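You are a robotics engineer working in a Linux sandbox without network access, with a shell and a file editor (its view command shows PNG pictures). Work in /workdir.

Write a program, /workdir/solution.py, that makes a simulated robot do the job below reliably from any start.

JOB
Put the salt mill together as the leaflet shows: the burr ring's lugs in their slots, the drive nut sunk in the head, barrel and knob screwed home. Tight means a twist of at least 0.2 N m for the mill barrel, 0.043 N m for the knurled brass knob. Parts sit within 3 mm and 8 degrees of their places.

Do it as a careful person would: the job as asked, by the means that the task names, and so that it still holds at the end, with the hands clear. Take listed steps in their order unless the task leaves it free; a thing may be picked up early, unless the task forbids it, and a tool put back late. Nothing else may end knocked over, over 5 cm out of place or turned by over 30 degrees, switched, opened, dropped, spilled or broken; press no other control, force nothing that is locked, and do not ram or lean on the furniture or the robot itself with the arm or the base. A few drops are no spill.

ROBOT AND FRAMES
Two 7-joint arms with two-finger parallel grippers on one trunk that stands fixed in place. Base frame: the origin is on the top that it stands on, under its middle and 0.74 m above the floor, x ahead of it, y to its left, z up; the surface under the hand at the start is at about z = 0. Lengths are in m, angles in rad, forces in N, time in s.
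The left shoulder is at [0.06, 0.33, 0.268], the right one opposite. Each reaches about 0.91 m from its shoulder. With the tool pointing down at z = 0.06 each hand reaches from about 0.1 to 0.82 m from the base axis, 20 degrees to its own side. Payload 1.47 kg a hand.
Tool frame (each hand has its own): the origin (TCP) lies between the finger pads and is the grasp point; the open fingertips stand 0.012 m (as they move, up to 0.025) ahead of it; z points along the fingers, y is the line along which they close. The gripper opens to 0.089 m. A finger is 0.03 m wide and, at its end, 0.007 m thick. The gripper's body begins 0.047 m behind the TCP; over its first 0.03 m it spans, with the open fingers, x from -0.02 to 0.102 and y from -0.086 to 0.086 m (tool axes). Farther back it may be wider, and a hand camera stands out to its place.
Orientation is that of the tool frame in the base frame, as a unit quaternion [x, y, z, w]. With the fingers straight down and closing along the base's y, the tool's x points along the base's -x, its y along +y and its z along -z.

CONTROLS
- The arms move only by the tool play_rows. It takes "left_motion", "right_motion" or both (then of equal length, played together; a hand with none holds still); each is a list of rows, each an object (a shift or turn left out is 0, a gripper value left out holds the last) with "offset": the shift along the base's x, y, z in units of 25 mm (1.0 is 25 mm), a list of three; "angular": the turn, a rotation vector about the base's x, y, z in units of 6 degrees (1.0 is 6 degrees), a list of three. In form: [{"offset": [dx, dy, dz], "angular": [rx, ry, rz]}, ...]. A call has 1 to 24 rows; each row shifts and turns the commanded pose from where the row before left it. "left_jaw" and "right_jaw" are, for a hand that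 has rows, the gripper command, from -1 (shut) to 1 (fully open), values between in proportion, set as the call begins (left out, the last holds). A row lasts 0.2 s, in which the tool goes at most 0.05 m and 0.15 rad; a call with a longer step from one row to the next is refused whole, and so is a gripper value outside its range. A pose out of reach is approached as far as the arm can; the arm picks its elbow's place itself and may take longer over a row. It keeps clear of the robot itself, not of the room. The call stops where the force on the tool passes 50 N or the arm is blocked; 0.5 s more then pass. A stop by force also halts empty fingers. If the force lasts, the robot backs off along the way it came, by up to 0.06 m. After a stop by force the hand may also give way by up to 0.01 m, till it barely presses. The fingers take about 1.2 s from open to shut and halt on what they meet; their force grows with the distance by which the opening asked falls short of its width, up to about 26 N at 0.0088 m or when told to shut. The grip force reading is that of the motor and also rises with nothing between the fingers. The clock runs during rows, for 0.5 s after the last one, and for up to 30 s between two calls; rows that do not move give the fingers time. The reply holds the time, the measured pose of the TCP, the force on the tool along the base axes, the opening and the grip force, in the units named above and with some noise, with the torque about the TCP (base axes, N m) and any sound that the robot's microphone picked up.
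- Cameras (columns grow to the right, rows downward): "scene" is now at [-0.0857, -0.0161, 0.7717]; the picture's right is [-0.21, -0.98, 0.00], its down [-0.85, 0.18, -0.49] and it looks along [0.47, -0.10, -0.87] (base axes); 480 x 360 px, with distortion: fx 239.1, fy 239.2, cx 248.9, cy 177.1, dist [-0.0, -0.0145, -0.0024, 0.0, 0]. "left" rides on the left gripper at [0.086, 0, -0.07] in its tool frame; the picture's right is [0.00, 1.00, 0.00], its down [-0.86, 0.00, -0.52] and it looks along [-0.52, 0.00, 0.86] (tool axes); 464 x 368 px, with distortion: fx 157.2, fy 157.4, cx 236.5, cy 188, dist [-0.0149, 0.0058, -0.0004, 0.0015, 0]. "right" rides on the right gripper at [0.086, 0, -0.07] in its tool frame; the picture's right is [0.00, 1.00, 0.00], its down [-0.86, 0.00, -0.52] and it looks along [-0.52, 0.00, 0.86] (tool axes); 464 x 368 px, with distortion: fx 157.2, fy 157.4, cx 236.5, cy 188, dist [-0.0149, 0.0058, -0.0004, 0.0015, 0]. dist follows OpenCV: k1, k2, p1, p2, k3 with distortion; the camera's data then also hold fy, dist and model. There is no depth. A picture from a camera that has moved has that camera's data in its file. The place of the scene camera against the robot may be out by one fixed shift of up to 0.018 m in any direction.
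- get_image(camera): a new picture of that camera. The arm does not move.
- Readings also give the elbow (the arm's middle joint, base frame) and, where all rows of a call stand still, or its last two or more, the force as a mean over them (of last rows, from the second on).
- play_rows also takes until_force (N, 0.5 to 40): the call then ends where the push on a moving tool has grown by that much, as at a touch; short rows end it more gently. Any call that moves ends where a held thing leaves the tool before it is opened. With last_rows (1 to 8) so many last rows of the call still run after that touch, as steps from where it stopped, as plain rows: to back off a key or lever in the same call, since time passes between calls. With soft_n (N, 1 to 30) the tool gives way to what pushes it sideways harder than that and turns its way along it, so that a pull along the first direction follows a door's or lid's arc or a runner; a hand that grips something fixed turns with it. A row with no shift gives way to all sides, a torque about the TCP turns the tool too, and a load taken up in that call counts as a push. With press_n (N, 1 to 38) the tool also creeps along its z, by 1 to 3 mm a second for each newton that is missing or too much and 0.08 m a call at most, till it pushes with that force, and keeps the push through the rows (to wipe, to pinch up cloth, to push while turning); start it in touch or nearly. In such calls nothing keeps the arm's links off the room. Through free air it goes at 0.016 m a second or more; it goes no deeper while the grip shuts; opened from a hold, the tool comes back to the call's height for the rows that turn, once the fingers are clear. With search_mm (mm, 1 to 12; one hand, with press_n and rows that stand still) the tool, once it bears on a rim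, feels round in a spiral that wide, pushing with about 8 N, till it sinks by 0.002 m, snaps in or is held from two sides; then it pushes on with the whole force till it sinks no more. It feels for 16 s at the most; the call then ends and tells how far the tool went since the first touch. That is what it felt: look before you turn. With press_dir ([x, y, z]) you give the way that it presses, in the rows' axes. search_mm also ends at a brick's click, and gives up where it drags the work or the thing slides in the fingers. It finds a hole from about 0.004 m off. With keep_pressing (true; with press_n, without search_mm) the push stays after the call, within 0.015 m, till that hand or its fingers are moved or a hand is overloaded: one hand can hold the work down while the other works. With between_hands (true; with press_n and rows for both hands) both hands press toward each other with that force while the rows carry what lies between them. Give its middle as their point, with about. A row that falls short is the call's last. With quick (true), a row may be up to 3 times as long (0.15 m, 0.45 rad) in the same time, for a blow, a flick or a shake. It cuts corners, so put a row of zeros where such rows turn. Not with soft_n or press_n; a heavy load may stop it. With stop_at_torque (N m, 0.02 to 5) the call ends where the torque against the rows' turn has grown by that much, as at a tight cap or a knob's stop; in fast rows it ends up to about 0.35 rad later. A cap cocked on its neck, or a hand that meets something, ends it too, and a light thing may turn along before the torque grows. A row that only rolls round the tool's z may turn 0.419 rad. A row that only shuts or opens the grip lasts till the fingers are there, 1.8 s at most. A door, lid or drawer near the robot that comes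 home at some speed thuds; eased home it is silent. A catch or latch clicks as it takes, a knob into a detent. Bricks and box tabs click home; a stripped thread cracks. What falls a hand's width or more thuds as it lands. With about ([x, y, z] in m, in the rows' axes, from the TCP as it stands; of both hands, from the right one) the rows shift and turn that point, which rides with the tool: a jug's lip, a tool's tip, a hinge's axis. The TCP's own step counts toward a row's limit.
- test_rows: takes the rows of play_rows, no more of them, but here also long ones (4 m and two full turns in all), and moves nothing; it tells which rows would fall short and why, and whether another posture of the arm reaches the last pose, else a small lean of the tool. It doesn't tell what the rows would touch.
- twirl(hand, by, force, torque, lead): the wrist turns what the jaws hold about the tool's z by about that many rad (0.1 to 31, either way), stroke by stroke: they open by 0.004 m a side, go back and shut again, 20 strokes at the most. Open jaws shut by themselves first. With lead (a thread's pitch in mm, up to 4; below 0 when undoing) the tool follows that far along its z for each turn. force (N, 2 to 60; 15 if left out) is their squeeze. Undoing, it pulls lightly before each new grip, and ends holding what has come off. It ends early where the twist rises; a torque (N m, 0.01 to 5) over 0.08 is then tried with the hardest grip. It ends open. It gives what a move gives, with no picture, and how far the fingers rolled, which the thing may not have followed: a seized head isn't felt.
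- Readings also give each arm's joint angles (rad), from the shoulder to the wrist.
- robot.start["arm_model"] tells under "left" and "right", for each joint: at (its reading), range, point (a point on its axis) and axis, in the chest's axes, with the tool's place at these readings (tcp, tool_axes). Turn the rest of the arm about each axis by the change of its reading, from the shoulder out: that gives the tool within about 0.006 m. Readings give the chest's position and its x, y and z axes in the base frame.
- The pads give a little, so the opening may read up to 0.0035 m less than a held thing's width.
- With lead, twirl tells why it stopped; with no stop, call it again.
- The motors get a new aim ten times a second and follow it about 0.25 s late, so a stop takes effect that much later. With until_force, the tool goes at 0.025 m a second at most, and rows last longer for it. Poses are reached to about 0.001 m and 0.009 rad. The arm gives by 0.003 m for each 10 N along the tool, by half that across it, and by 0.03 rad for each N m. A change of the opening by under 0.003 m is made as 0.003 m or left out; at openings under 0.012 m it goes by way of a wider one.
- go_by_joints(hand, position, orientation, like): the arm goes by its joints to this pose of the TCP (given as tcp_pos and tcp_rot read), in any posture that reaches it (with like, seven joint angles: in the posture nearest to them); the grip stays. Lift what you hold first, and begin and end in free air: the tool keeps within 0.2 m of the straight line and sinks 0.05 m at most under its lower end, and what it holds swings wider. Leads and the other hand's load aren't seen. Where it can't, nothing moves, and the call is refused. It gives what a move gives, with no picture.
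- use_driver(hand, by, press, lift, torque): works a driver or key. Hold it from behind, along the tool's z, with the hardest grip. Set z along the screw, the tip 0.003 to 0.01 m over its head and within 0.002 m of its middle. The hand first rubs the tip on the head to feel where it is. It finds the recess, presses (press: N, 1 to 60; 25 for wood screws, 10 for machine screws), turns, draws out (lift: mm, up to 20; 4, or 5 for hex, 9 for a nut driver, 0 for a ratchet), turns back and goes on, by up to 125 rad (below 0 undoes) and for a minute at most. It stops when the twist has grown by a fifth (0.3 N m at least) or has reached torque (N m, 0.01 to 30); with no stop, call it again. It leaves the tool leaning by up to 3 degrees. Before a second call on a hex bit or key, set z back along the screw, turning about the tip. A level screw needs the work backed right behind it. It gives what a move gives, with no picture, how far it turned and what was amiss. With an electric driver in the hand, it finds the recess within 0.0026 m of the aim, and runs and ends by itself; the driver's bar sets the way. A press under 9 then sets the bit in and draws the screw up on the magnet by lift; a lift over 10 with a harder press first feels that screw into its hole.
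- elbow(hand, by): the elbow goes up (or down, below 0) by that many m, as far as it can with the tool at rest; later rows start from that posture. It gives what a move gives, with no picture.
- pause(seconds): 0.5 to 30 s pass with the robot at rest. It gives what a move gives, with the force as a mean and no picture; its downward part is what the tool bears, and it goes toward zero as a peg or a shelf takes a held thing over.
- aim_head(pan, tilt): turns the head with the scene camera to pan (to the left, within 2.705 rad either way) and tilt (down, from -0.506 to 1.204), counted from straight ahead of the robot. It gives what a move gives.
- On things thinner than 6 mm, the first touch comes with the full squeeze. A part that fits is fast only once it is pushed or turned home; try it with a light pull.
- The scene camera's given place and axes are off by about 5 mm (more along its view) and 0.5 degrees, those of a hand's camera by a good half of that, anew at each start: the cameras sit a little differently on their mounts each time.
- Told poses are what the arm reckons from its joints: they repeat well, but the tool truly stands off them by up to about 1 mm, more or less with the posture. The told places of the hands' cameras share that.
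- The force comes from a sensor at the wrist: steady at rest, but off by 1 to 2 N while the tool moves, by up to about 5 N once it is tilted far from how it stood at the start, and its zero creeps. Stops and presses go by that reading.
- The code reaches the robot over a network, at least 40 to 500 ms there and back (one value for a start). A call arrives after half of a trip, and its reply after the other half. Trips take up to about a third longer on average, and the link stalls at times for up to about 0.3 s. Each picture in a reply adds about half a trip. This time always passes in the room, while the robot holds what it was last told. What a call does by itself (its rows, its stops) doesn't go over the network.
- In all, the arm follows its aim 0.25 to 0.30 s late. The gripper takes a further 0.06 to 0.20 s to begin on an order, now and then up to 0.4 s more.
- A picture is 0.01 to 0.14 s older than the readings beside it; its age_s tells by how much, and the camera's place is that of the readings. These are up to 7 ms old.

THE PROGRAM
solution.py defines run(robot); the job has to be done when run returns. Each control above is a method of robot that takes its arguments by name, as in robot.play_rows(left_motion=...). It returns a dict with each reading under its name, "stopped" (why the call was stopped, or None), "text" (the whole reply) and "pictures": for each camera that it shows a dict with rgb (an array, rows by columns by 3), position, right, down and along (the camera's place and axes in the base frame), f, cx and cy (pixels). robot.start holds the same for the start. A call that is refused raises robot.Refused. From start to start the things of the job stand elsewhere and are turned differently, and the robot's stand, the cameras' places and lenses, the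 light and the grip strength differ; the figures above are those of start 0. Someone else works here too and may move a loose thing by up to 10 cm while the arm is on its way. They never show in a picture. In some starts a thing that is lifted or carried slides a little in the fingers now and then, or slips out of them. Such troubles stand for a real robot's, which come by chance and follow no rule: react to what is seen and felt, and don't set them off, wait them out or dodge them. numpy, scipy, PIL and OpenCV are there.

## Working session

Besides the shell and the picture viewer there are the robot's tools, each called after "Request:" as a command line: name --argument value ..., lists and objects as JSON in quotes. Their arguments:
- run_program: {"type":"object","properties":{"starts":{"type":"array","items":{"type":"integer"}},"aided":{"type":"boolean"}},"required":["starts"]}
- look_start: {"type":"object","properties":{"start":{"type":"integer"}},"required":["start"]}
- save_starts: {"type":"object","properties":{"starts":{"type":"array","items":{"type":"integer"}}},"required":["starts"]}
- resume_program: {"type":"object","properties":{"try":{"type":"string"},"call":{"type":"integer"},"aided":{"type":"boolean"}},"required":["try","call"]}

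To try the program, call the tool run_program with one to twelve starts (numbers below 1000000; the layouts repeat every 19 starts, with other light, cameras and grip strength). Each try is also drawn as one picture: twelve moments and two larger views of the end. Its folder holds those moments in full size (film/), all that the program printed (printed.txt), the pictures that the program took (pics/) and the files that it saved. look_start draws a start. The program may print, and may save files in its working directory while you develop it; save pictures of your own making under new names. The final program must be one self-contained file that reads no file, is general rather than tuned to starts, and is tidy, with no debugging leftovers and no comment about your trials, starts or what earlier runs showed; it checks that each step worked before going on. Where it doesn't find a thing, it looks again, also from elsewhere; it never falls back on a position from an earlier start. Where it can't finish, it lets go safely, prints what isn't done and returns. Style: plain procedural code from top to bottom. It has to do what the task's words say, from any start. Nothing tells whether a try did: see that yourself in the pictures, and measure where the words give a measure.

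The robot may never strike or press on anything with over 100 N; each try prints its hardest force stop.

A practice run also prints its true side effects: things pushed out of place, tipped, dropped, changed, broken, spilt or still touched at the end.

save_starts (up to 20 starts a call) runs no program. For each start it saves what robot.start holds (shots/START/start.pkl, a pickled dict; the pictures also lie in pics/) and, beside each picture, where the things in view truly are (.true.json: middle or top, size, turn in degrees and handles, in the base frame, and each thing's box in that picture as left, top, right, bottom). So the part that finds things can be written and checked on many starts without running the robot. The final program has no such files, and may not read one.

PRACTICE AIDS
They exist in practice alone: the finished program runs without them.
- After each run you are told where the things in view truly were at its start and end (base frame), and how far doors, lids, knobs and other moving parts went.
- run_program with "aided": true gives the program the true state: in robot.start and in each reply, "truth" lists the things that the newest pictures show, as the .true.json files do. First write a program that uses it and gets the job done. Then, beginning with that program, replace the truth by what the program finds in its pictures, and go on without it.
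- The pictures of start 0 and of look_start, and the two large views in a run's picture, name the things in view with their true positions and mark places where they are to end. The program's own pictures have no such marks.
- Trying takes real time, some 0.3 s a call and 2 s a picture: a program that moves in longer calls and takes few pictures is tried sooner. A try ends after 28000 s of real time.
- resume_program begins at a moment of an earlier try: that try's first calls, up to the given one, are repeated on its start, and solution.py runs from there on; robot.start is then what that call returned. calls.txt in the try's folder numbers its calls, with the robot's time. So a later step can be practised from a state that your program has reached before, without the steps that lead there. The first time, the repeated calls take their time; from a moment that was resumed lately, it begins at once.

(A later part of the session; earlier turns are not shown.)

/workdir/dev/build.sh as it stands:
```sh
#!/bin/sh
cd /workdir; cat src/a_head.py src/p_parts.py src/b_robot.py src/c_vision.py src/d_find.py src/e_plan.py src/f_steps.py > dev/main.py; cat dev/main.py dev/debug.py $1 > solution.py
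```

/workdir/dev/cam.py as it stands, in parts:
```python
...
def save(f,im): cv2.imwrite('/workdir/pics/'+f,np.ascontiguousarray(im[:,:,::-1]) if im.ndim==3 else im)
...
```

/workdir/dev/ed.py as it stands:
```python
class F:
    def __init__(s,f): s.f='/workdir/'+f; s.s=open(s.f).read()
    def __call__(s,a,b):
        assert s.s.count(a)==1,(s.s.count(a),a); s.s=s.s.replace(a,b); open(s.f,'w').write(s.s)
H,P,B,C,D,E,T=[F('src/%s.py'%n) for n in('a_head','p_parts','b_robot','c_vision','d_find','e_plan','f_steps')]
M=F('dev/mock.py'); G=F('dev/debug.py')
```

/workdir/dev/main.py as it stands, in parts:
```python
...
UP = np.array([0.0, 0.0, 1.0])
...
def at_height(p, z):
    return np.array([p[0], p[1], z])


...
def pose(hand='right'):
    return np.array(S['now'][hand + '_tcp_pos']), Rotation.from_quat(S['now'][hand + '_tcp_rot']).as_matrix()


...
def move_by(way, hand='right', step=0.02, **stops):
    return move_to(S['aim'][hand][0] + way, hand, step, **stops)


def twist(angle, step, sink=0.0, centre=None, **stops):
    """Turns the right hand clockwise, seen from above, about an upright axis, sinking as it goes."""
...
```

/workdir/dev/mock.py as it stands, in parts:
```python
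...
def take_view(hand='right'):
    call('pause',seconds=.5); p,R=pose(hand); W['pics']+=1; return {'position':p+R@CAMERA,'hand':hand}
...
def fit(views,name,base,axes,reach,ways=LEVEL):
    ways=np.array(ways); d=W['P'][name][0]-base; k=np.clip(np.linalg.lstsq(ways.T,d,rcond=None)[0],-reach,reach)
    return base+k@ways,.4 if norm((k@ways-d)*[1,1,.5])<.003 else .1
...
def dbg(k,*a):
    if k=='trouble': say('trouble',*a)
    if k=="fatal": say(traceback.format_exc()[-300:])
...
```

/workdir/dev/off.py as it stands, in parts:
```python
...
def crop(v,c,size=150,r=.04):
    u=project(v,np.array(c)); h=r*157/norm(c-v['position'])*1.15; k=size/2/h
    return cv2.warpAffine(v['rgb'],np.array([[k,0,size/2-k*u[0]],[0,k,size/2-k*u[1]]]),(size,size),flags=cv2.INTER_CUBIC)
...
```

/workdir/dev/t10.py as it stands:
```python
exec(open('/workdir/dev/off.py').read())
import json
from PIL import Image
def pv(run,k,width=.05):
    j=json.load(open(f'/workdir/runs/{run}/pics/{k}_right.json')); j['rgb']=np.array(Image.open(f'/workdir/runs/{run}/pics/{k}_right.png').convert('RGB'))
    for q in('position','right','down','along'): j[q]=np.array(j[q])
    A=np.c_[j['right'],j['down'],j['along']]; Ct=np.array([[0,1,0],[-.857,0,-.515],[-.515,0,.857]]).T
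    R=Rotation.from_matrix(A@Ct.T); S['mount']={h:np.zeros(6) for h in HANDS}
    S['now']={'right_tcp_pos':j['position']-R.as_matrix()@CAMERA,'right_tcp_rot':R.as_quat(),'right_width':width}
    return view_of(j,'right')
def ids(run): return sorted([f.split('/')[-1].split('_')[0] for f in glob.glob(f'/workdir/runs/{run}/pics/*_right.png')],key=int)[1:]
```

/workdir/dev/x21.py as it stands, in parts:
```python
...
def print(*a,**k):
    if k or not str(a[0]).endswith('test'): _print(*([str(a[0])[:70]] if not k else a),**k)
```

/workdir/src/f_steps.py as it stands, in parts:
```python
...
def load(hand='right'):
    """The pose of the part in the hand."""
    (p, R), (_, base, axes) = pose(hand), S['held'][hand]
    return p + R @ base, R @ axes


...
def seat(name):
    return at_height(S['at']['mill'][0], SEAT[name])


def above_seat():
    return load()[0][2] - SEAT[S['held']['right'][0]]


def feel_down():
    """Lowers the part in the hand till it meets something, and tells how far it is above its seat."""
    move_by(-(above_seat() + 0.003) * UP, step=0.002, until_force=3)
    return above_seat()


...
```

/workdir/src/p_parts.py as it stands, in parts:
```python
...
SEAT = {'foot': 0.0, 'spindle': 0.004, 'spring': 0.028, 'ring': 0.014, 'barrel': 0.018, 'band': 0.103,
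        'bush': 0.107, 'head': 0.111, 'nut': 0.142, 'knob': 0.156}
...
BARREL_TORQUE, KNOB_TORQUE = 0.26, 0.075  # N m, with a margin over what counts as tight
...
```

```bash
cd /workdir; cat > /tmp/a.py <<'EOF'
exec(open('/workdir/dev/t10.py').read())
run='022_start71'
ims=[]
for k,c,r in [('535',(.392,.114,.148),.03),('542',(.378,.039,.01),.025),('553',(.378,.039,.01),.03),('566',(.392,.114,.17),.05),('634',(.392,.114,.148),.03),('641',(.331,-.061,.01),.025),('709',(.392,.114,.17),.05),('725',(.392,.114,.15),.03)]:
    im=crop(pv(run,k),np.array(c),300,r); cv2.putText(im,k,(5,20),0,.6,(255,255,0),2); ims.append(im)
Image.fromarray(np.vstack([np.hstack(ims[i:i+4]) for i in (0,4)])).save('/workdir/pics/v.png')
EOF
python /tmp/a.py; python - <<'EOF'
L=[l.split() for l in open('/workdir/runs/022_start71/calls.txt')]
gi=[i for i,l in enumerate(L) if l[-1]=='get_image']
a,b=gi[-17],gi[-16]
print(' '.join('%s%.1f'%('' if L[i][-1]=='play_rows' else L[i][-1][0],float(L[i][1])-float(L[i-1][1])) for i in range(a,b)), L[a])
a,b=gi[-9],gi[-8]
print(' '.join('%s%.1f'%('' if L[i][-1]=='play_rows' else L[i][-1][0],float(L[i][1])-float(L[i-1][1])) for i in range(a,b)))
EOF
grep -A22 "OVER nut" runs/021_start65/log.txt runs/019_start10/log.txt -h | cut -c1-150
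```

```text
g0.5 4.7 1.2 5.8 1.4 1.5 5.8 1.4 1.5 1.1 5.8 1.2 1.6 1.2 5.8 1.4 1.5 5.8 1.4 1.5 1.3 5.8 1.3 1.7 5.8 1.4 1.6 1.1 5.8 1.4 1.6 1.1 5.9 1.4 1.8 1.3 5.8 1.4 1.9 1.2 5.8 1.4 1.6 5.9 1.3 1.5 p2.5 t0.7 t0.4 t0.6 1.4 g2.6 t0.4 2.2 t0.6 4.7 1.7 1.6 t0.6 t0.5 t0.4 2.8 t0.4 p1.5 ['517', '779.5', 's', 'get_image']
g0.5 5.3 1.2 5.8 1.4 1.5 1.2 1.2 1.2 5.8 1.4 1.7 1.6 1.6 p1.5
OVER nut [391.1  -39.77 181.4 ] [ 0.41 -0.41 -0.3 ] 0.37 true (392,-40 y15 t0 z181) mill False [ 0.5  -0.49 -0.  ] 0.34
  1377 t1688 r thread_on/feel_down/move_by [391.1 -40.2 185.3] y-135 t0 F 1.0 0.2 0.4 Mz 0.01 w19.2 q3 -0.0 q7 -0.1 up10.9 off(0 -0 -0 -0) TOUCH
  1378 t1689 r sink_nut/press/move_by [391.3 -40.  185.2] y-135 t-0 F 0.8 0.2 2.3 Mz 0.01 w19.2 q3 -0.0 q7 -0.1 up10.8 off(1 1 -0 -0)
  1379 t1695 r sink_nut/twist [391.  -39.8 184.8] y179 t-0 F 0.7 0.1 2.6 Mz 0.02 w19.2 q3 0.0 q7 0.7 up10.4 off(0 0 0 -0)
  1380 t1696 r sink_nut/twist [390.5 -40.4 184.7] y175 t-0 F 0.9 0.3 2.7 Mz 0.01 w19.2 q3 0.0 q7 0.8 up10.3 off(1 -0 0 -0)
  1381 t1698 r sink_nut/feel_down/move_by [390.9 -40.3 184.7] y175 t-0 F 0.9 0.1 1.2 Mz 0.01 w19.2 q3 0.0 q7 0.8 up10.3 off(0 -0 0 -0) TOUCH
  1382 t1703 r sink_nut/twist [390.8 -40.4 185.5] y129 t-0 F 0.9 0.2 2.3 Mz 0.01 w19.2 q3 0.1 q7 1.6 up11.1 off(1 0 0 -0)
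  1383 t1704 r sink_nut/twist [391.  -40.1 185.5] y125 t-0 F 0.8 0.1 2.5 Mz 0.01 w19.2 q3 0.1 q7 1.7 up11.1 off(0 -0 0 -0)
  1384 t1706 r sink_nut/feel_down/move_by [391.3 -40.3 185.5] y125 t0 F 0.8 0.0 0.8 Mz 0.0 w19.2 q3 0.1 q7 1.7 up11.1 off(0 -1 0 -0) TOUCH
  1385 t1707 r sink_nut/rewind/move_by [391.  -40.1 187.2] y125 t0 F 0.8 0.1 -0.4 Mz 0.01 w19.2 q3 0.1 q7 1.7 up12.8 off(0 -0 -0 -0)
  1386 t1712 r sink_nut/rewind/twist [390.8 -40.  186.7] y4 t-0 F 0.8 0.1 -0.2 Mz 0.02 w19.2 q3 0.0 q7 -2.5 up12.3 off(-0 0 0 -0)
  1387 t1713 r sink_nut/rewind/twist [390.9 -39.8 187.3] y14 t0 F 0.9 0.3 -0.2 Mz 0.01 w19.2 q3 0.0 q7 -2.7 up12.9 off(0 -0 -0 -0)
  1388 t1715 r rewind/feel_down/move_by [391.  -39.9 185.3] y14 t0 F 1.1 0.4 0.4 Mz 0.02 w19.2 q3 0.0 q7 -2.7 up10.9 off(0 -0 -0 -0) TOUCH
  1389 t1716 r sink_nut/press/move_by [391.4 -39.8 185.3] y14 t0 F 0.8 0.1 2.2 Mz 0.01 w19.2 q3 0.0 q7 -2.7 up10.9 off(1 -0 -0 -0)
  1390 t1721 r sink_nut/twist [390.7 -40.1 183.7] y-32 t-0 F 0.7 0.0 0.1 Mz 0.02 w19.2 q3 0.0 q7 -1.9 up9.3 off(-0 0 0 -0)
  1391 t1722 r sink_nut/twist [390.7 -40.1 183.7] y-36 t-0 F 0.9 0.1 -0.1 Mz 0.02 w19.2 q3 0.0 q7 -1.8 up9.3 off(-0 0 0 -0)
  1392 t1724 r sink_nut/feel_down/move_by [390.9 -39.8 180. ] y-36 t-0 F 0.6 -0.2 0.6 Mz 0.01 w19.2 q3 0.0 q7 -1.8 up5.6 off(-0 -0 1 -0) TOUCH
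  1393 t1725 r sink_nut/press/move_by [391.  -39.7 180. ] y-36 t-0 F 0.4 -0.3 2.4 Mz 0.01 w19.2 q3 0.0 q7 -1.8 up5.6 off(-0 -0 1 -0)
  1394 t1731 r sink_nut/twist [390.8 -39.9 179.7] y-82 t-0 F 0.0 -0.1 2.6 Mz 0.04 w19.2 q3 0.1 q7 -1.0 up5.3 off(0 0 0 -0)
  1395 t1732 r sink_nut/twist [390.8 -39.8 179.9] y-86 t-0 F 0.1 -0.3 2.5 Mz 0.02 w19.2 q3 0.1 q7 -0.9 up5.5 off(-0 0 0 -0)
  1396 t1733 r sink_nut/feel_down/move_by [390.7 -40.  179.9] y-86 t-0 F 0.6 0.1 0.4 Mz 0.02 w19.2 q3 0.1 q7 -0.9 up5.5 off(0 0 1 -0) TOUCH
  1397 t1734 r sink_nut/press/move_by [390.8 -39.9 179.9] y-86 t-0 F 0.4 -0.2 2.2 Mz 0.03 w19.2 q3 0.1 q7 -0.9 up5.5 off(-0 0 1 -0)
  1398 t1740 r sink_nut/twist [391.3 -39.9 179.3] y-132 t0 F 0.3 0.6 2.8 Mz 0.03 w19.2 q3 0.1 q7 -0.1 up4.9 off(1 1 -0 -0)
--
OVER nut [423.91  72.97 182.1 ] [-0.28  0.28  1.3 ] 0.42 true (424,73 y-165 t0 z182) mill False [-0.99  0.   -0.  ] 0.43
  468 t615 r thread_on/feel_down/move_by [424.4  72.8 186. ] y-135 t-0 F 0.3 0.0 1.1 Mz 0.0 w19.2 q3 -0.0 q7 0.0 up10.8 off(-1 -0 -0 -0) TOUCH
  469 t616 r sink_nut/press/move_by [424.4  72.8 185.9] y-135 t-0 F 0.1 0.0 2.9 Mz 0.0 w19.2 q3 -0.0 q7 0.0 up10.7 off(-1 -0 -0 -0)
  470 t621 r sink_nut/twist [424.1  72.3 184.3] y179 t-0 F 0.3 0.0 0.7 Mz 0.0 w19.2 q3 -0.1 q7 0.8 up9.1 off(-1 0 0 -0)
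  471 t622 r sink_nut/twist [424.2  72.2 184.3] y175 t-0 F 0.3 0.0 0.8 Mz 0.01 w19.2 q3 -0.1 q7 0.9 up9.1 off(-1 0 0 -0)
  472 t624 r sink_nut/feel_down/move_by [424.6  72.5 180.2] y175 t-0 F -0.1 -0.1 1.1 Mz 0.0 w19.2 q3 -0.1 q7 0.9 up5.0 off(0 0 -0 -0) TOUCH
  473 t625 r sink_nut/press/move_by [424.6  72.5 180.2] y175 t-0 F -0.3 -0.4 2.9 Mz 0.0 w19.2 q3 -0.1 q7 0.9 up5.0 off(-0 -1 -0 -0)
  474 t630 r sink_nut/twist [424.6  72.6 180.4] y129 t0 F -0.3 -0.1 3.7 Mz 0.02 w19.2 q3 -0.2 q7 1.7 up5.2 off(-0 -0 0 -0)
  475 t632 r sink_nut/twist [424.7  72.5 180.4] y125 t0 F -0.7 0.4 3.5 Mz 0.02 w19.2 q3 -0.2 q7 1.7 up5.2 off(-1 -0 0 -0)
  476 t633 r sink_nut/feel_down/move_by [424.7  72.5 180.4] y125 t0 F -0.3 0.4 1.8 Mz 0.0 w19.2 q3 -0.2 q7 1.7 up5.2 off(0 0 0 -0) TOUCH
  477 t634 r sink_nut/rewind/move_by [424.7  72.1 182.3] y125 t0 F -0.2 0.0 0.2 Mz 0.01 w19.2 q3 -0.2 q7 1.7 up7.1 off(-0 -0 0 -0)
  478 t639 r sink_nut/rewind/twist [423.7  72.4 182.6] y-1 t-0 F 0.2 0.1 0.8 Mz 0.0 w19.2 q3 0.3 q7 -2.2 up7.4 off(-1 1 -1 -0)
  479 t640 r sink_nut/rewind/twist [424.   72.6 182.7] y18 t0 F 0.3 0.0 1.1 Mz 0.0 w19.2 q3 0.3 q7 -2.5 up7.5 off(-0 0 -1 -0)
  480 t642 r rewind/feel_down/move_by [424.4  72.6 180. ] y18 t0 F -0.1 0.2 1.4 Mz 0.01 w19.2 q3 0.3 q7 -2.6 up4.8 off(-0 0 -0 -0) TOUCH
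  481 t643 r sink_nut/press/move_by [424.4  72.7 180. ] y18 t0 F -0.5 -0.2 3.2 Mz 0.01 w19.2 q3 0.3 q7 -2.6 up4.8 off(-0 0 -0 -0)
  482 t648 r sink_nut/twist [424.4  72.6 179.7] y-28 t0 F 0.0 0.1 3.2 Mz 0.03 w19.2 q3 0.2 q7 -1.8 up4.5 off(0 0 -1 -0)
  483 t649 r sink_nut/twist [424.4  72.6 179.5] y-32 t0 F -0.1 -0.2 3.4 Mz 0.03 w19.2 q3 0.2 q7 -1.7 up4.3 off(0 0 -1 -0)
  484 t651 r sink_nut/feel_down/move_by [424.3  72.5 179.6] y-32 t0 F 0.0 -0.1 1.9 Mz 0.01 w19.2 q3 0.2 q7 -1.7 up4.4 off(0 0 -1 -0) TOUCH
  485 t656 r sink_nut/twist [424.1  72.6 180.2] y-78 t-0 F 0.1 0.4 3.3 Mz 0.03 w19.2 q3 0.1 q7 -0.9 up5.0 off(-0 -0 -0 -0)
  486 t657 r sink_nut/twist [423.9  72.3 180. ] y-82 t-0 F 0.2 0.3 1.3 Mz 0.01 w19.2 q3 0.1 q7 -0.9 up4.8 off(0 0 -0 -0)
  487 t659 r sink_nut/feel_down/move_by [424.   72.4 175. ] y-82 t-0 F 0.3 0.2 1.5 Mz 0.02 w19.2 q3 0.1 q7 -0.8 up-0.2 off(0 0 -0 -0) TOUCH
  488 t660 r let_go/set_jaws [424.   72.4 174.9] y-82 t-0 F 0.2 0.1 0.7 Mz 0.01 w33.6 q3 0.1 q7 -0.8  
  489 t662 r let_go/move_by [424.2  72.3 215.2] y-82 t-0 F 0.2 0.2 0.5 Mz 0.0 w33.6 q3 0.1 q7 -0.9  
```

View /workdir/pics/v.png

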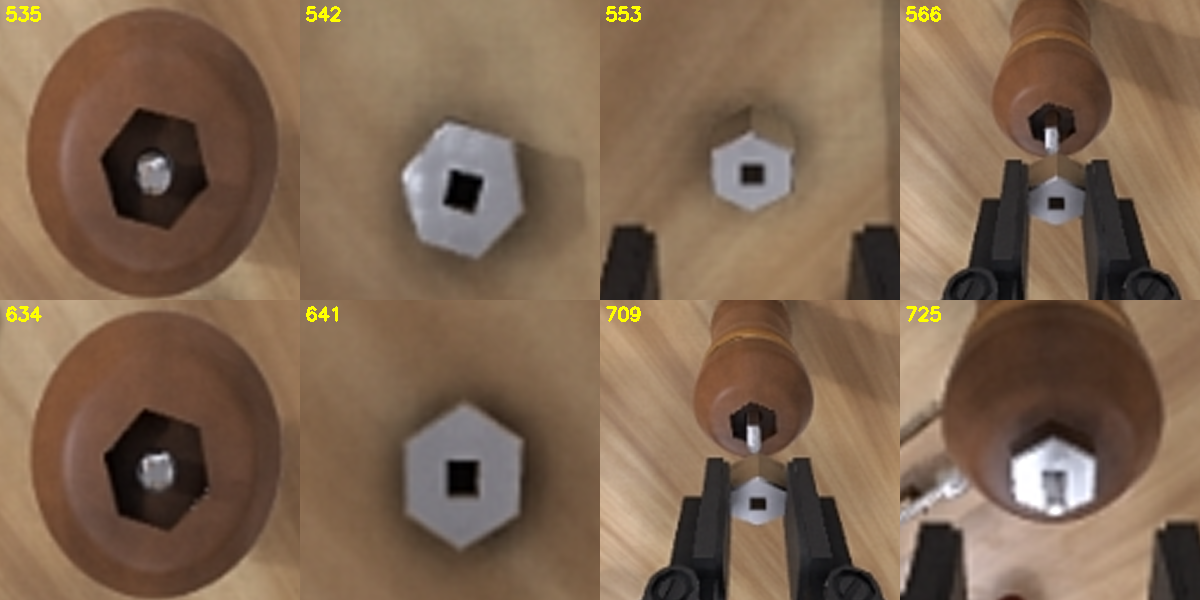

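```bash
cd /workdir; cat > /tmp/e.py <<'EOF'
exec(open('/workdir/dev/ed.py').read())
T("""    for angle in (8, -16, 24, -32, 44, -56, 28):
        if above_seat() < 0.008:  # on the collar they would hold it twice as high
            return
        move_by(-0.0015 * UP)
        twist(angle, 2, centre=load()[0])
        feel_down()
    raise RuntimeError("the ring's lugs do not find their slots")
""","""    angles = [8, -16, 24, -32, 44, -56]
    while above_seat() > SLOT_DEPTH / 2:
        if not angles:
            raise RuntimeError("the ring's lugs do not find their slots")
        move_by(-0.0015 * UP)
        twist(angles.pop(0), 2, centre=load()[0])
        feel_down()
""")
P("'ring': 0.018, 'barrel': 0.007","'ring': 0.0115, 'barrel': 0.007")
P("BARREL_TORQUE, KNOB_TORQUE =","SLOT_DEPTH = 0.008  # how far the ring sinks when its lugs enter the foot's slots\nBARREL_TORQUE, KNOB_TORQUE =")
T("""    for _ in range(10):
        if above_seat() < 0.002:""","""    for _ in range(16):
        if above_seat() < 0.002:""")
T("""    _, support = fit([take_view()], name, seat(name), np.eye(3), 0.008, (UP, pose()[1][:, 1] / 4))
    dbg('seated', name, _ - seat(name), support)
    if support < 0.18:
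        raise RuntimeError('the %s has not stayed on the mill' % name)
""","""    found, support = fit([take_view()], name, seat(name), np.eye(3), 0.008, (UP, pose()[1][:, 1] / 4))
    dbg('seated', name, found - seat(name), support)
    if support < 0.18:
        raise RuntimeError('the %s has not stayed on the mill' % name)
    if name in ('ring', 'nut') and found[2] > SEAT[name] + 0.004:
        raise RuntimeError('the %s stands above its seat' % name)
""")
EOF
python /tmp/e.py
cat > /tmp/a.py <<'EOF'
exec(open('/workdir/dev/t10.py').read())
# height of the released ring relative to the foot, in the picture of check_seated
for s in range(69,81):
    run='022_start%d'%s; I=ids(run); V=[]
    for k in I[12:60]:
        j=json.load(open(f'/workdir/runs/{run}/pics/{k}_right.json')); V.append((k,np.array(j['position']),np.array(j['along'])))
    sl=[i for i in range(1,len(V)-1) if abs(V[i][2][2]+.358)<.05 and V[i-1][1][2]>.2 and abs(V[i-1][2][2]+.358)<.05 and V[i][1][2]<.13]
    i=sl[-1]; v=pv(run,V[i+1][0]); b,_=fit([v],'foot',at_height(v['position'],0),np.eye(3),.008)
    v=pv(run,V[i][0],.046); w=(UP,pose()[1][:,1]/2)
    f,sf=fit([v],'foot',b,np.eye(3),.01,w); r,sr=fit([v],'ring',f+.014*UP,np.eye(3),.008,(UP,pose()[1][:,1]/4))
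    print(s,V[i][0],'foot',((f-b)*1000).round(1),round(sf,2),'ring above seat %.1f'%((r-f)[2]*1000-14),round(sr,2))
EOF
python /tmp/a.py; cat dev/m.sh; grep -n "ring" dev/mock.py | head -20
```

```text
69 244 foot [-1.5  0.   1. ] 0.31 ring above seat -1.0 0.31
70 336 foot [ 0.6 -0.3 -0. ] 0.36 ring above seat -1.0 0.42
71 263 foot [1.2 4.5 3. ] 0.37 ring above seat 0.7 0.46
72 259 foot [ 0.2  0.8 -0.3] 0.35 ring above seat -1.7 0.36
73 261 foot [0.2 0.2 2.6] 0.42 ring above seat -1.0 0.36
74 268 foot [-0.7  1.2  2.3] 0.48 ring above seat -0.7 0.48
75 299 foot [-3.8 -3.7 -4. ] 0.27 ring above seat 1.0 0.4
76 264 foot [ 0.2 -0.8  0. ] 0.4 ring above seat -0.3 0.35
77 259 foot [-0.1  0.   1.3] 0.41 ring above seat -1.0 0.38
78 301 foot [ 0.8  2.9 -2.3] 0.42 ring above seat -0.0 0.38
79 486 foot [-0.1 -0.5 -3.6] 0.4 ring above seat 2.0 0.37
80 256 foot [ 0.5  0.2 -6. ] 0.42 ring above seat 8.6 0.31
#!/bin/sh
cd /workdir; rm -f /tmp/fail_*; export OMP_NUM_THREADS=1; m=$(( ($1+$2)/2 )); python dev/mock.py $1 $m $3 > /tmp/a.txt & python dev/mock.py $m $2 $3 > /tmp/b.txt; wait; cat /tmp/a.txt /tmp/b.txt | grep -v "OK t[0-9]* *$" | cut -c1-${4:-230}; cat /tmp/a.txt /tmp/b.txt | grep -c " OK "
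python -c "
import sys,glob,cv2; sys.path.insert(0,'dev')
from cam import save,tile
f=sorted(glob.glob('/tmp/fail_*'))[:16]
if f: save('v.png',tile([cv2.imread(x)[...,::-1] for x in f],4))"
```

```bash
cd /workdir; timeout 560 sh dev/m.sh 210 212 0.1; sh dev/final.sh; grep -c dbg solution.py; cp solution.py dev/sol023.py; diff dev/sol022.py solution.py
```

```text
210 L1 OK t1397 trouble the part has slipped out 
211 L2 OK t1309 trouble the part has slipped out 
2
unused top ['run']
1447 lines, longest 119
0
97c97
< SLACK = {'spindle': 0.005, 'spring': 0.012, 'ring': 0.018, 'barrel': 0.007, 'band': 0.004, 'bush': 0.004,
---
> SLACK = {'spindle': 0.005, 'spring': 0.012, 'ring': 0.0115, 'barrel': 0.007, 'band': 0.004, 'bush': 0.004,
98a99
> SLOT_DEPTH = 0.008  # how far the ring sinks when its lugs enter the foot's slots
1212c1213
<     _, support = fit([take_view()], name, seat(name), np.eye(3), 0.008, (UP, pose()[1][:, 1] / 4))
---
>     found, support = fit([take_view()], name, seat(name), np.eye(3), 0.008, (UP, pose()[1][:, 1] / 4))
1214a1216,1217
>     if name in ('ring', 'nut') and found[2] > SEAT[name] + 0.004:
>         raise RuntimeError('the %s stands above its seat' % name)
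1294,1296c1297,1300
<     for angle in (8, -16, 24, -32, 44, -56, 28):
<         if above_seat() < 0.008:  # on the collar they would hold it twice as high
<             return
---
>     angles = [8, -16, 24, -32, 44, -56]
>     while above_seat() > SLOT_DEPTH / 2:
>         if not angles:
>             raise RuntimeError("the ring's lugs do not find their slots")
1298c1302
<         twist(angle, 2, centre=load()[0])
---
>         twist(angles.pop(0), 2, centre=load()[0])
1300d1303
<     raise RuntimeError("the ring's lugs do not find their slots")
1322c1325
<     for _ in range(10):
---
>     for _ in range(16):
```

```bash
cd /workdir; cat src/e_plan.py
```

```text
# ---------------------------------------------------------------- keeping clear

MIDDLE = (0.33, -0.06, 0)  # of the room in which both hands work well


def posts(name):
    """Upright cylinders (x, y, radius, height) that cover a known thing."""
    base, axes = S['at'][name]
    if name == 'mill':
        row = [(0, RADIUS[part], SEAT[part] + HEIGHT[part]) for part in S['done'] if part in PROFILE]
    elif name == 'plate':
        row = [(k, 0.021, PLATE) for k in np.linspace(-0.03, 0.13, 14)]
    elif name == 'saddles':
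        row = [(-0.047, 0.025, 0.022), (0.03, 0.009, 0.028), (0.13, 0.009, 0.028)]
    elif abs(axes[2, 2]) > 0.99:
        row = [(0, RADIUS[name] + (0.005 if name == 'ring' else 0), base[2] + lowest_point(name, -axes))]
    else:
        row = [(k, RADIUS[name], base[2] + lowest_point(name, -axes)) for k in np.arange(0, HEIGHT[name], 0.008)]
    return np.array([(*(base + k * axes[:, 2])[:2], radius, height) for k, radius, height in row])


def update_map():
    """Takes the known parts out of the height map, and works out the distance from each point to what is left."""
    S['heights'][covered(S['at'], 0.015)[::3, ::3] & (S['heights'] < 0.2)] = 0
    air = np.arange(0, 0.6, 0.01) > np.where(S['heights'] > 0, S['heights'] + MM, -1)[..., None]
    S['distance'] = ndimage.distance_transform_edt(air, [3 * CELL, 3 * CELL, 0.01])


def room(balls, skip=()):
    """How far each ball (x, y, z, radius) stays from everything on the table."""
    cells = (balls[:, :3] - GRID[0, 0]) / [3 * CELL, 3 * CELL, 0.01]
    gaps = ndimage.map_coordinates(S['distance'], cells.T, order=1, mode='nearest') - CELL
    known = np.vstack([np.empty((0, 4))] + [posts(name) for name in S['at'] if name not in skip])
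    beside = np.hypot(balls[:, :1] - known[:, 0], balls[:, 1:2] - known[:, 1]) - known[:, 2]
    apart = np.hypot(np.maximum(beside, 0), np.maximum(balls[:, 2:3] - known[:, 3], 0))
    return np.c_[gaps, apart].min(1) - balls[:, 3]


def hand_room(hand, p, R, width, skip=(), q=None):
    """The least distance from the hand, its load and, given joint angles, its forearm to anything else."""
    gap, end = width / 2 / MM, finger_end(width) / MM
    half = [(x, gap + y, end - z, r) for x in (-11, 0, 11) for y, z, r in ((3.5, 4, 4.5), (4.5, 15, 5.5), (6, 28, 7))]
    half += [(0, gap + 13, end - 45, 15), (0, gap + 28, end - 60, 14), (0, gap / 2 + 48, -72, 16), (0, 33, -69, 23),
             (0, 11, -69, 23), (0, 22, -100, 32), (-40, 12, -100, 20), (88, 8, -82, 22)]
    middle = [(52, 0, -90, 18), (0, 0, -140, 43), (0, 0, -190, 47)]
    balls = np.array(half + middle + [(x, -y, z, r) for x, y, z, r in half]) * MM
    if S['held'][hand]:
        name, base, axes = S['held'][hand]
        rims = [about_z(a) @ [RADIUS[name], 0, z] for a in range(0, 360, 45) for z in np.linspace(0, HEIGHT[name], 4)]
        balls = np.vstack([balls, np.c_[base + rims @ axes.T, np.zeros(len(rims))]])
    balls[:, :3] = p + balls[:, :3] @ R.T
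    if q is not None:
        elbow, wrist, _, flange = forward(hand, q)[2][3:]
        balls = np.vstack([balls, np.c_[[flange, wrist, (2 * wrist + elbow) / 3, elbow], [0.055] * 4]])
    bulky = balls[balls[:, 3] > 0.01]
    table, wall = bulky[:, 2], GRID[-1, 0, 0] - bulky[:, 0]
    other_arm, mast = norm(bulky[:, :2] - stand(hand)[:2] * [1, -1]) - 0.13, norm(bulky[:, :2]) - 0.04
    return min(room(balls, skip).min(), (np.min([table, wall, other_arm, mast], 0) - bulky[:, 3]).min())


def lowest(hand, p, R):
    """The height over the table of the fingers' ends or of the load, whichever hangs lower."""
    height = p[2] + 0.025 * R[2, 2] - 0.015 * abs(R[2, 0])
    if S['held'][hand]:
        name, base, axes = S['held'][hand]
        height = min(height, (p + R @ base)[2] - lowest_point(name, R @ axes))
    return height


def hover(hand, p, height):
    """A point over p that the arm reaches with ease."""
    foot = at_height(stand(hand), max(height, p[2]))
    way = at_height(p, foot[2]) - foot
    return p if p[2] > height - 0.02 else foot + way * np.clip(norm(way), 0.2, 0.62) / norm(way)


def swing(hand, p, R, q):
    quaternion = Rotation.from_matrix(R).as_quat()
    reply = call('go_by_joints', hand=hand, position=list(p), orientation=list(quaternion), like=list(q))
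    S['aim'][hand] = pose(hand) if reply['stopped'] else (p, R)
    if reply['stopped']:
        raise RuntimeError(reply['stopped'])


def travel(hand, p, R, q):
    """Takes the hand to a pose: straight if that way is free, else across by the joints, no higher than needed."""
    start, axes = S['aim'][hand]
    if norm(turn_of(R @ axes.T)) < 1 and norm(p - start) < 0.25:
        path = straight((start, axes), (p, R), 0.012)
        gaps = [hand_room(hand, *step, opening(hand)) for step in [(start, axes)] + path]
        if min(gaps) > min(0.015, 0.8 * gaps[0], 0.8 * gaps[-1]) and 'every row' in tested([(p, R)], hand):
            follow(straight((start, axes), (p, R), 0.035), hand)
            return True
    routes = []
    for height in np.arange(0.08 if S['held'][hand] else 0.17, 0.39, 0.03):
        up, over = hover(hand, start, height), hover(hand, p, height)
        if S['held'][hand] and over[2] > up[2] + 0.03:
            over = at_height(p + (up - p) * min(1, 0.15 / (norm((up - p)[:2]) + MM)), up[2])
        first, last = inverse(hand, up, axes, joints(hand)), inverse(hand, over, R, q)
        if first is not None and last is not None:
            way = [(*forward(hand, k)[:2], k) for k in np.linspace(first, last, 30)]
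            gap = min(min(hand_room(hand, *step, opening(hand), q=k), lowest(hand, *step) - 0.005) for *step, k in way)
            routes.append((gap, up, over, last))
            if gap > 0.03:
                break
    for gap, up, over, last in sorted(routes, key=lambda route: -route[0]):
        if gap > 0.005 and 'every row' in tested([(up, axes)], hand):
            move_to(up, hand)
            swing(hand, over, R, last)
            corner = at_height(over, max(over[2], p[2])), R
            if 'every row' not in tested([corner, (p, R)], hand):
                break
            follow(straight((over, R), corner) + straight(corner, (p, R), 0.035), hand)
            return True
    return False


def ranked(hand, options, width, skip):
    """The usable ones of some poses (p, R, merit), best first, each with its joint angles."""
    usable = []
    for p, R, merit in options:
        if hand_room(hand, p, R, width, skip) < 2 * MM:
            continue
        q = inverse(hand, p, R)
        if q is None or inverse(hand, hover(hand, p, 0.25), R, q) is None:
            continue
        gap = min(hand_room(hand, p, R, width, skip, q),
                  *(hand_room(hand, k, R, width, skip) for k in np.linspace(p + 0.03 * UP, hover(hand, p, 0.25), 4)))
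        limits = S['arm'][hand]['range']
        cramped = np.maximum(0.3 - np.minimum(q - limits[:, 0], limits[:, 1] - q), 0).sum() + max(0.4 - abs(q[5]), 0)
        if gap > 2 * MM:
            merit += 2 * np.log(min(gap / 0.025, 1)) - 0.15 * q[6] ** 2 - 0.1 * q[4] ** 2 - 4 * cramped
            usable.append((merit, p, R, q))
    return sorted(usable, key=lambda option: -option[0])


def approach(hand, usable, above=0.0):
    """Brings the hand over the best pose that the robot can truly reach and leave. Gives its TCP, or None."""
    for _, p, R, q in usable[:12]:
        if any('no clear posture' in tested([(point, R)], hand) for point in (p, hover(hand, p, 0.23))):
            continue
        try:
            if travel(hand, p + above * UP, R, q) and 'every row' in tested([(p, R)], hand):
                return p
        except S['robot'].Refused:
            continue
    return None


def rise(hand, height):
    """Takes the hand up as far toward this height as its posture allows."""
    p, R = S['aim'][hand]
    for goal in np.linspace(hover(hand, p, height), p, 4, endpoint=False):
        if 'every row' in tested([(goal, R)], hand):
            move_to(goal, hand)
            return


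def parking(hand):
    side = np.sign(stand(hand)[1])
    return stand(hand) + [0.17, side * 0.35, 0.38], tool(-116 * side)


def park(hand):
    p, R = parking(hand)
    if norm(pose(hand)[0] - p) > 0.01:
        rise(hand, 0.3)
        swing(hand, p, R, inverse(hand, p, R))


def spot_merits(spots, name):
    """How good places are for a part: clear of everything else, and where both arms get at it."""
    low, high = (room(np.c_[spots + z * UP, 0 * spots[:, 0]], [name]) for z in (0.005, 0.12))
    handy = (abs(norm(spots - stand('right')) - 0.42) < 0.15) & (abs(spots[:, 0] - 0.31) < 0.135)
    handy &= (norm(spots - stand('left')) > (0.39 if name == 'foot' else 0.25)) & (norm(spots - stand('left')) < 0.7)
    clear = np.minimum(low, 0.09) + np.minimum(low, 0.05) + 0.5 * np.minimum(high, 0.14)
    return handy + clear - 0.15 * norm(spots - MIDDLE)


def free_spots(name):
    spots = GRID[::5, ::5].reshape(-1, 3)
    return spots[np.argsort(-spot_merits(spots, name))[:90:3]]
```

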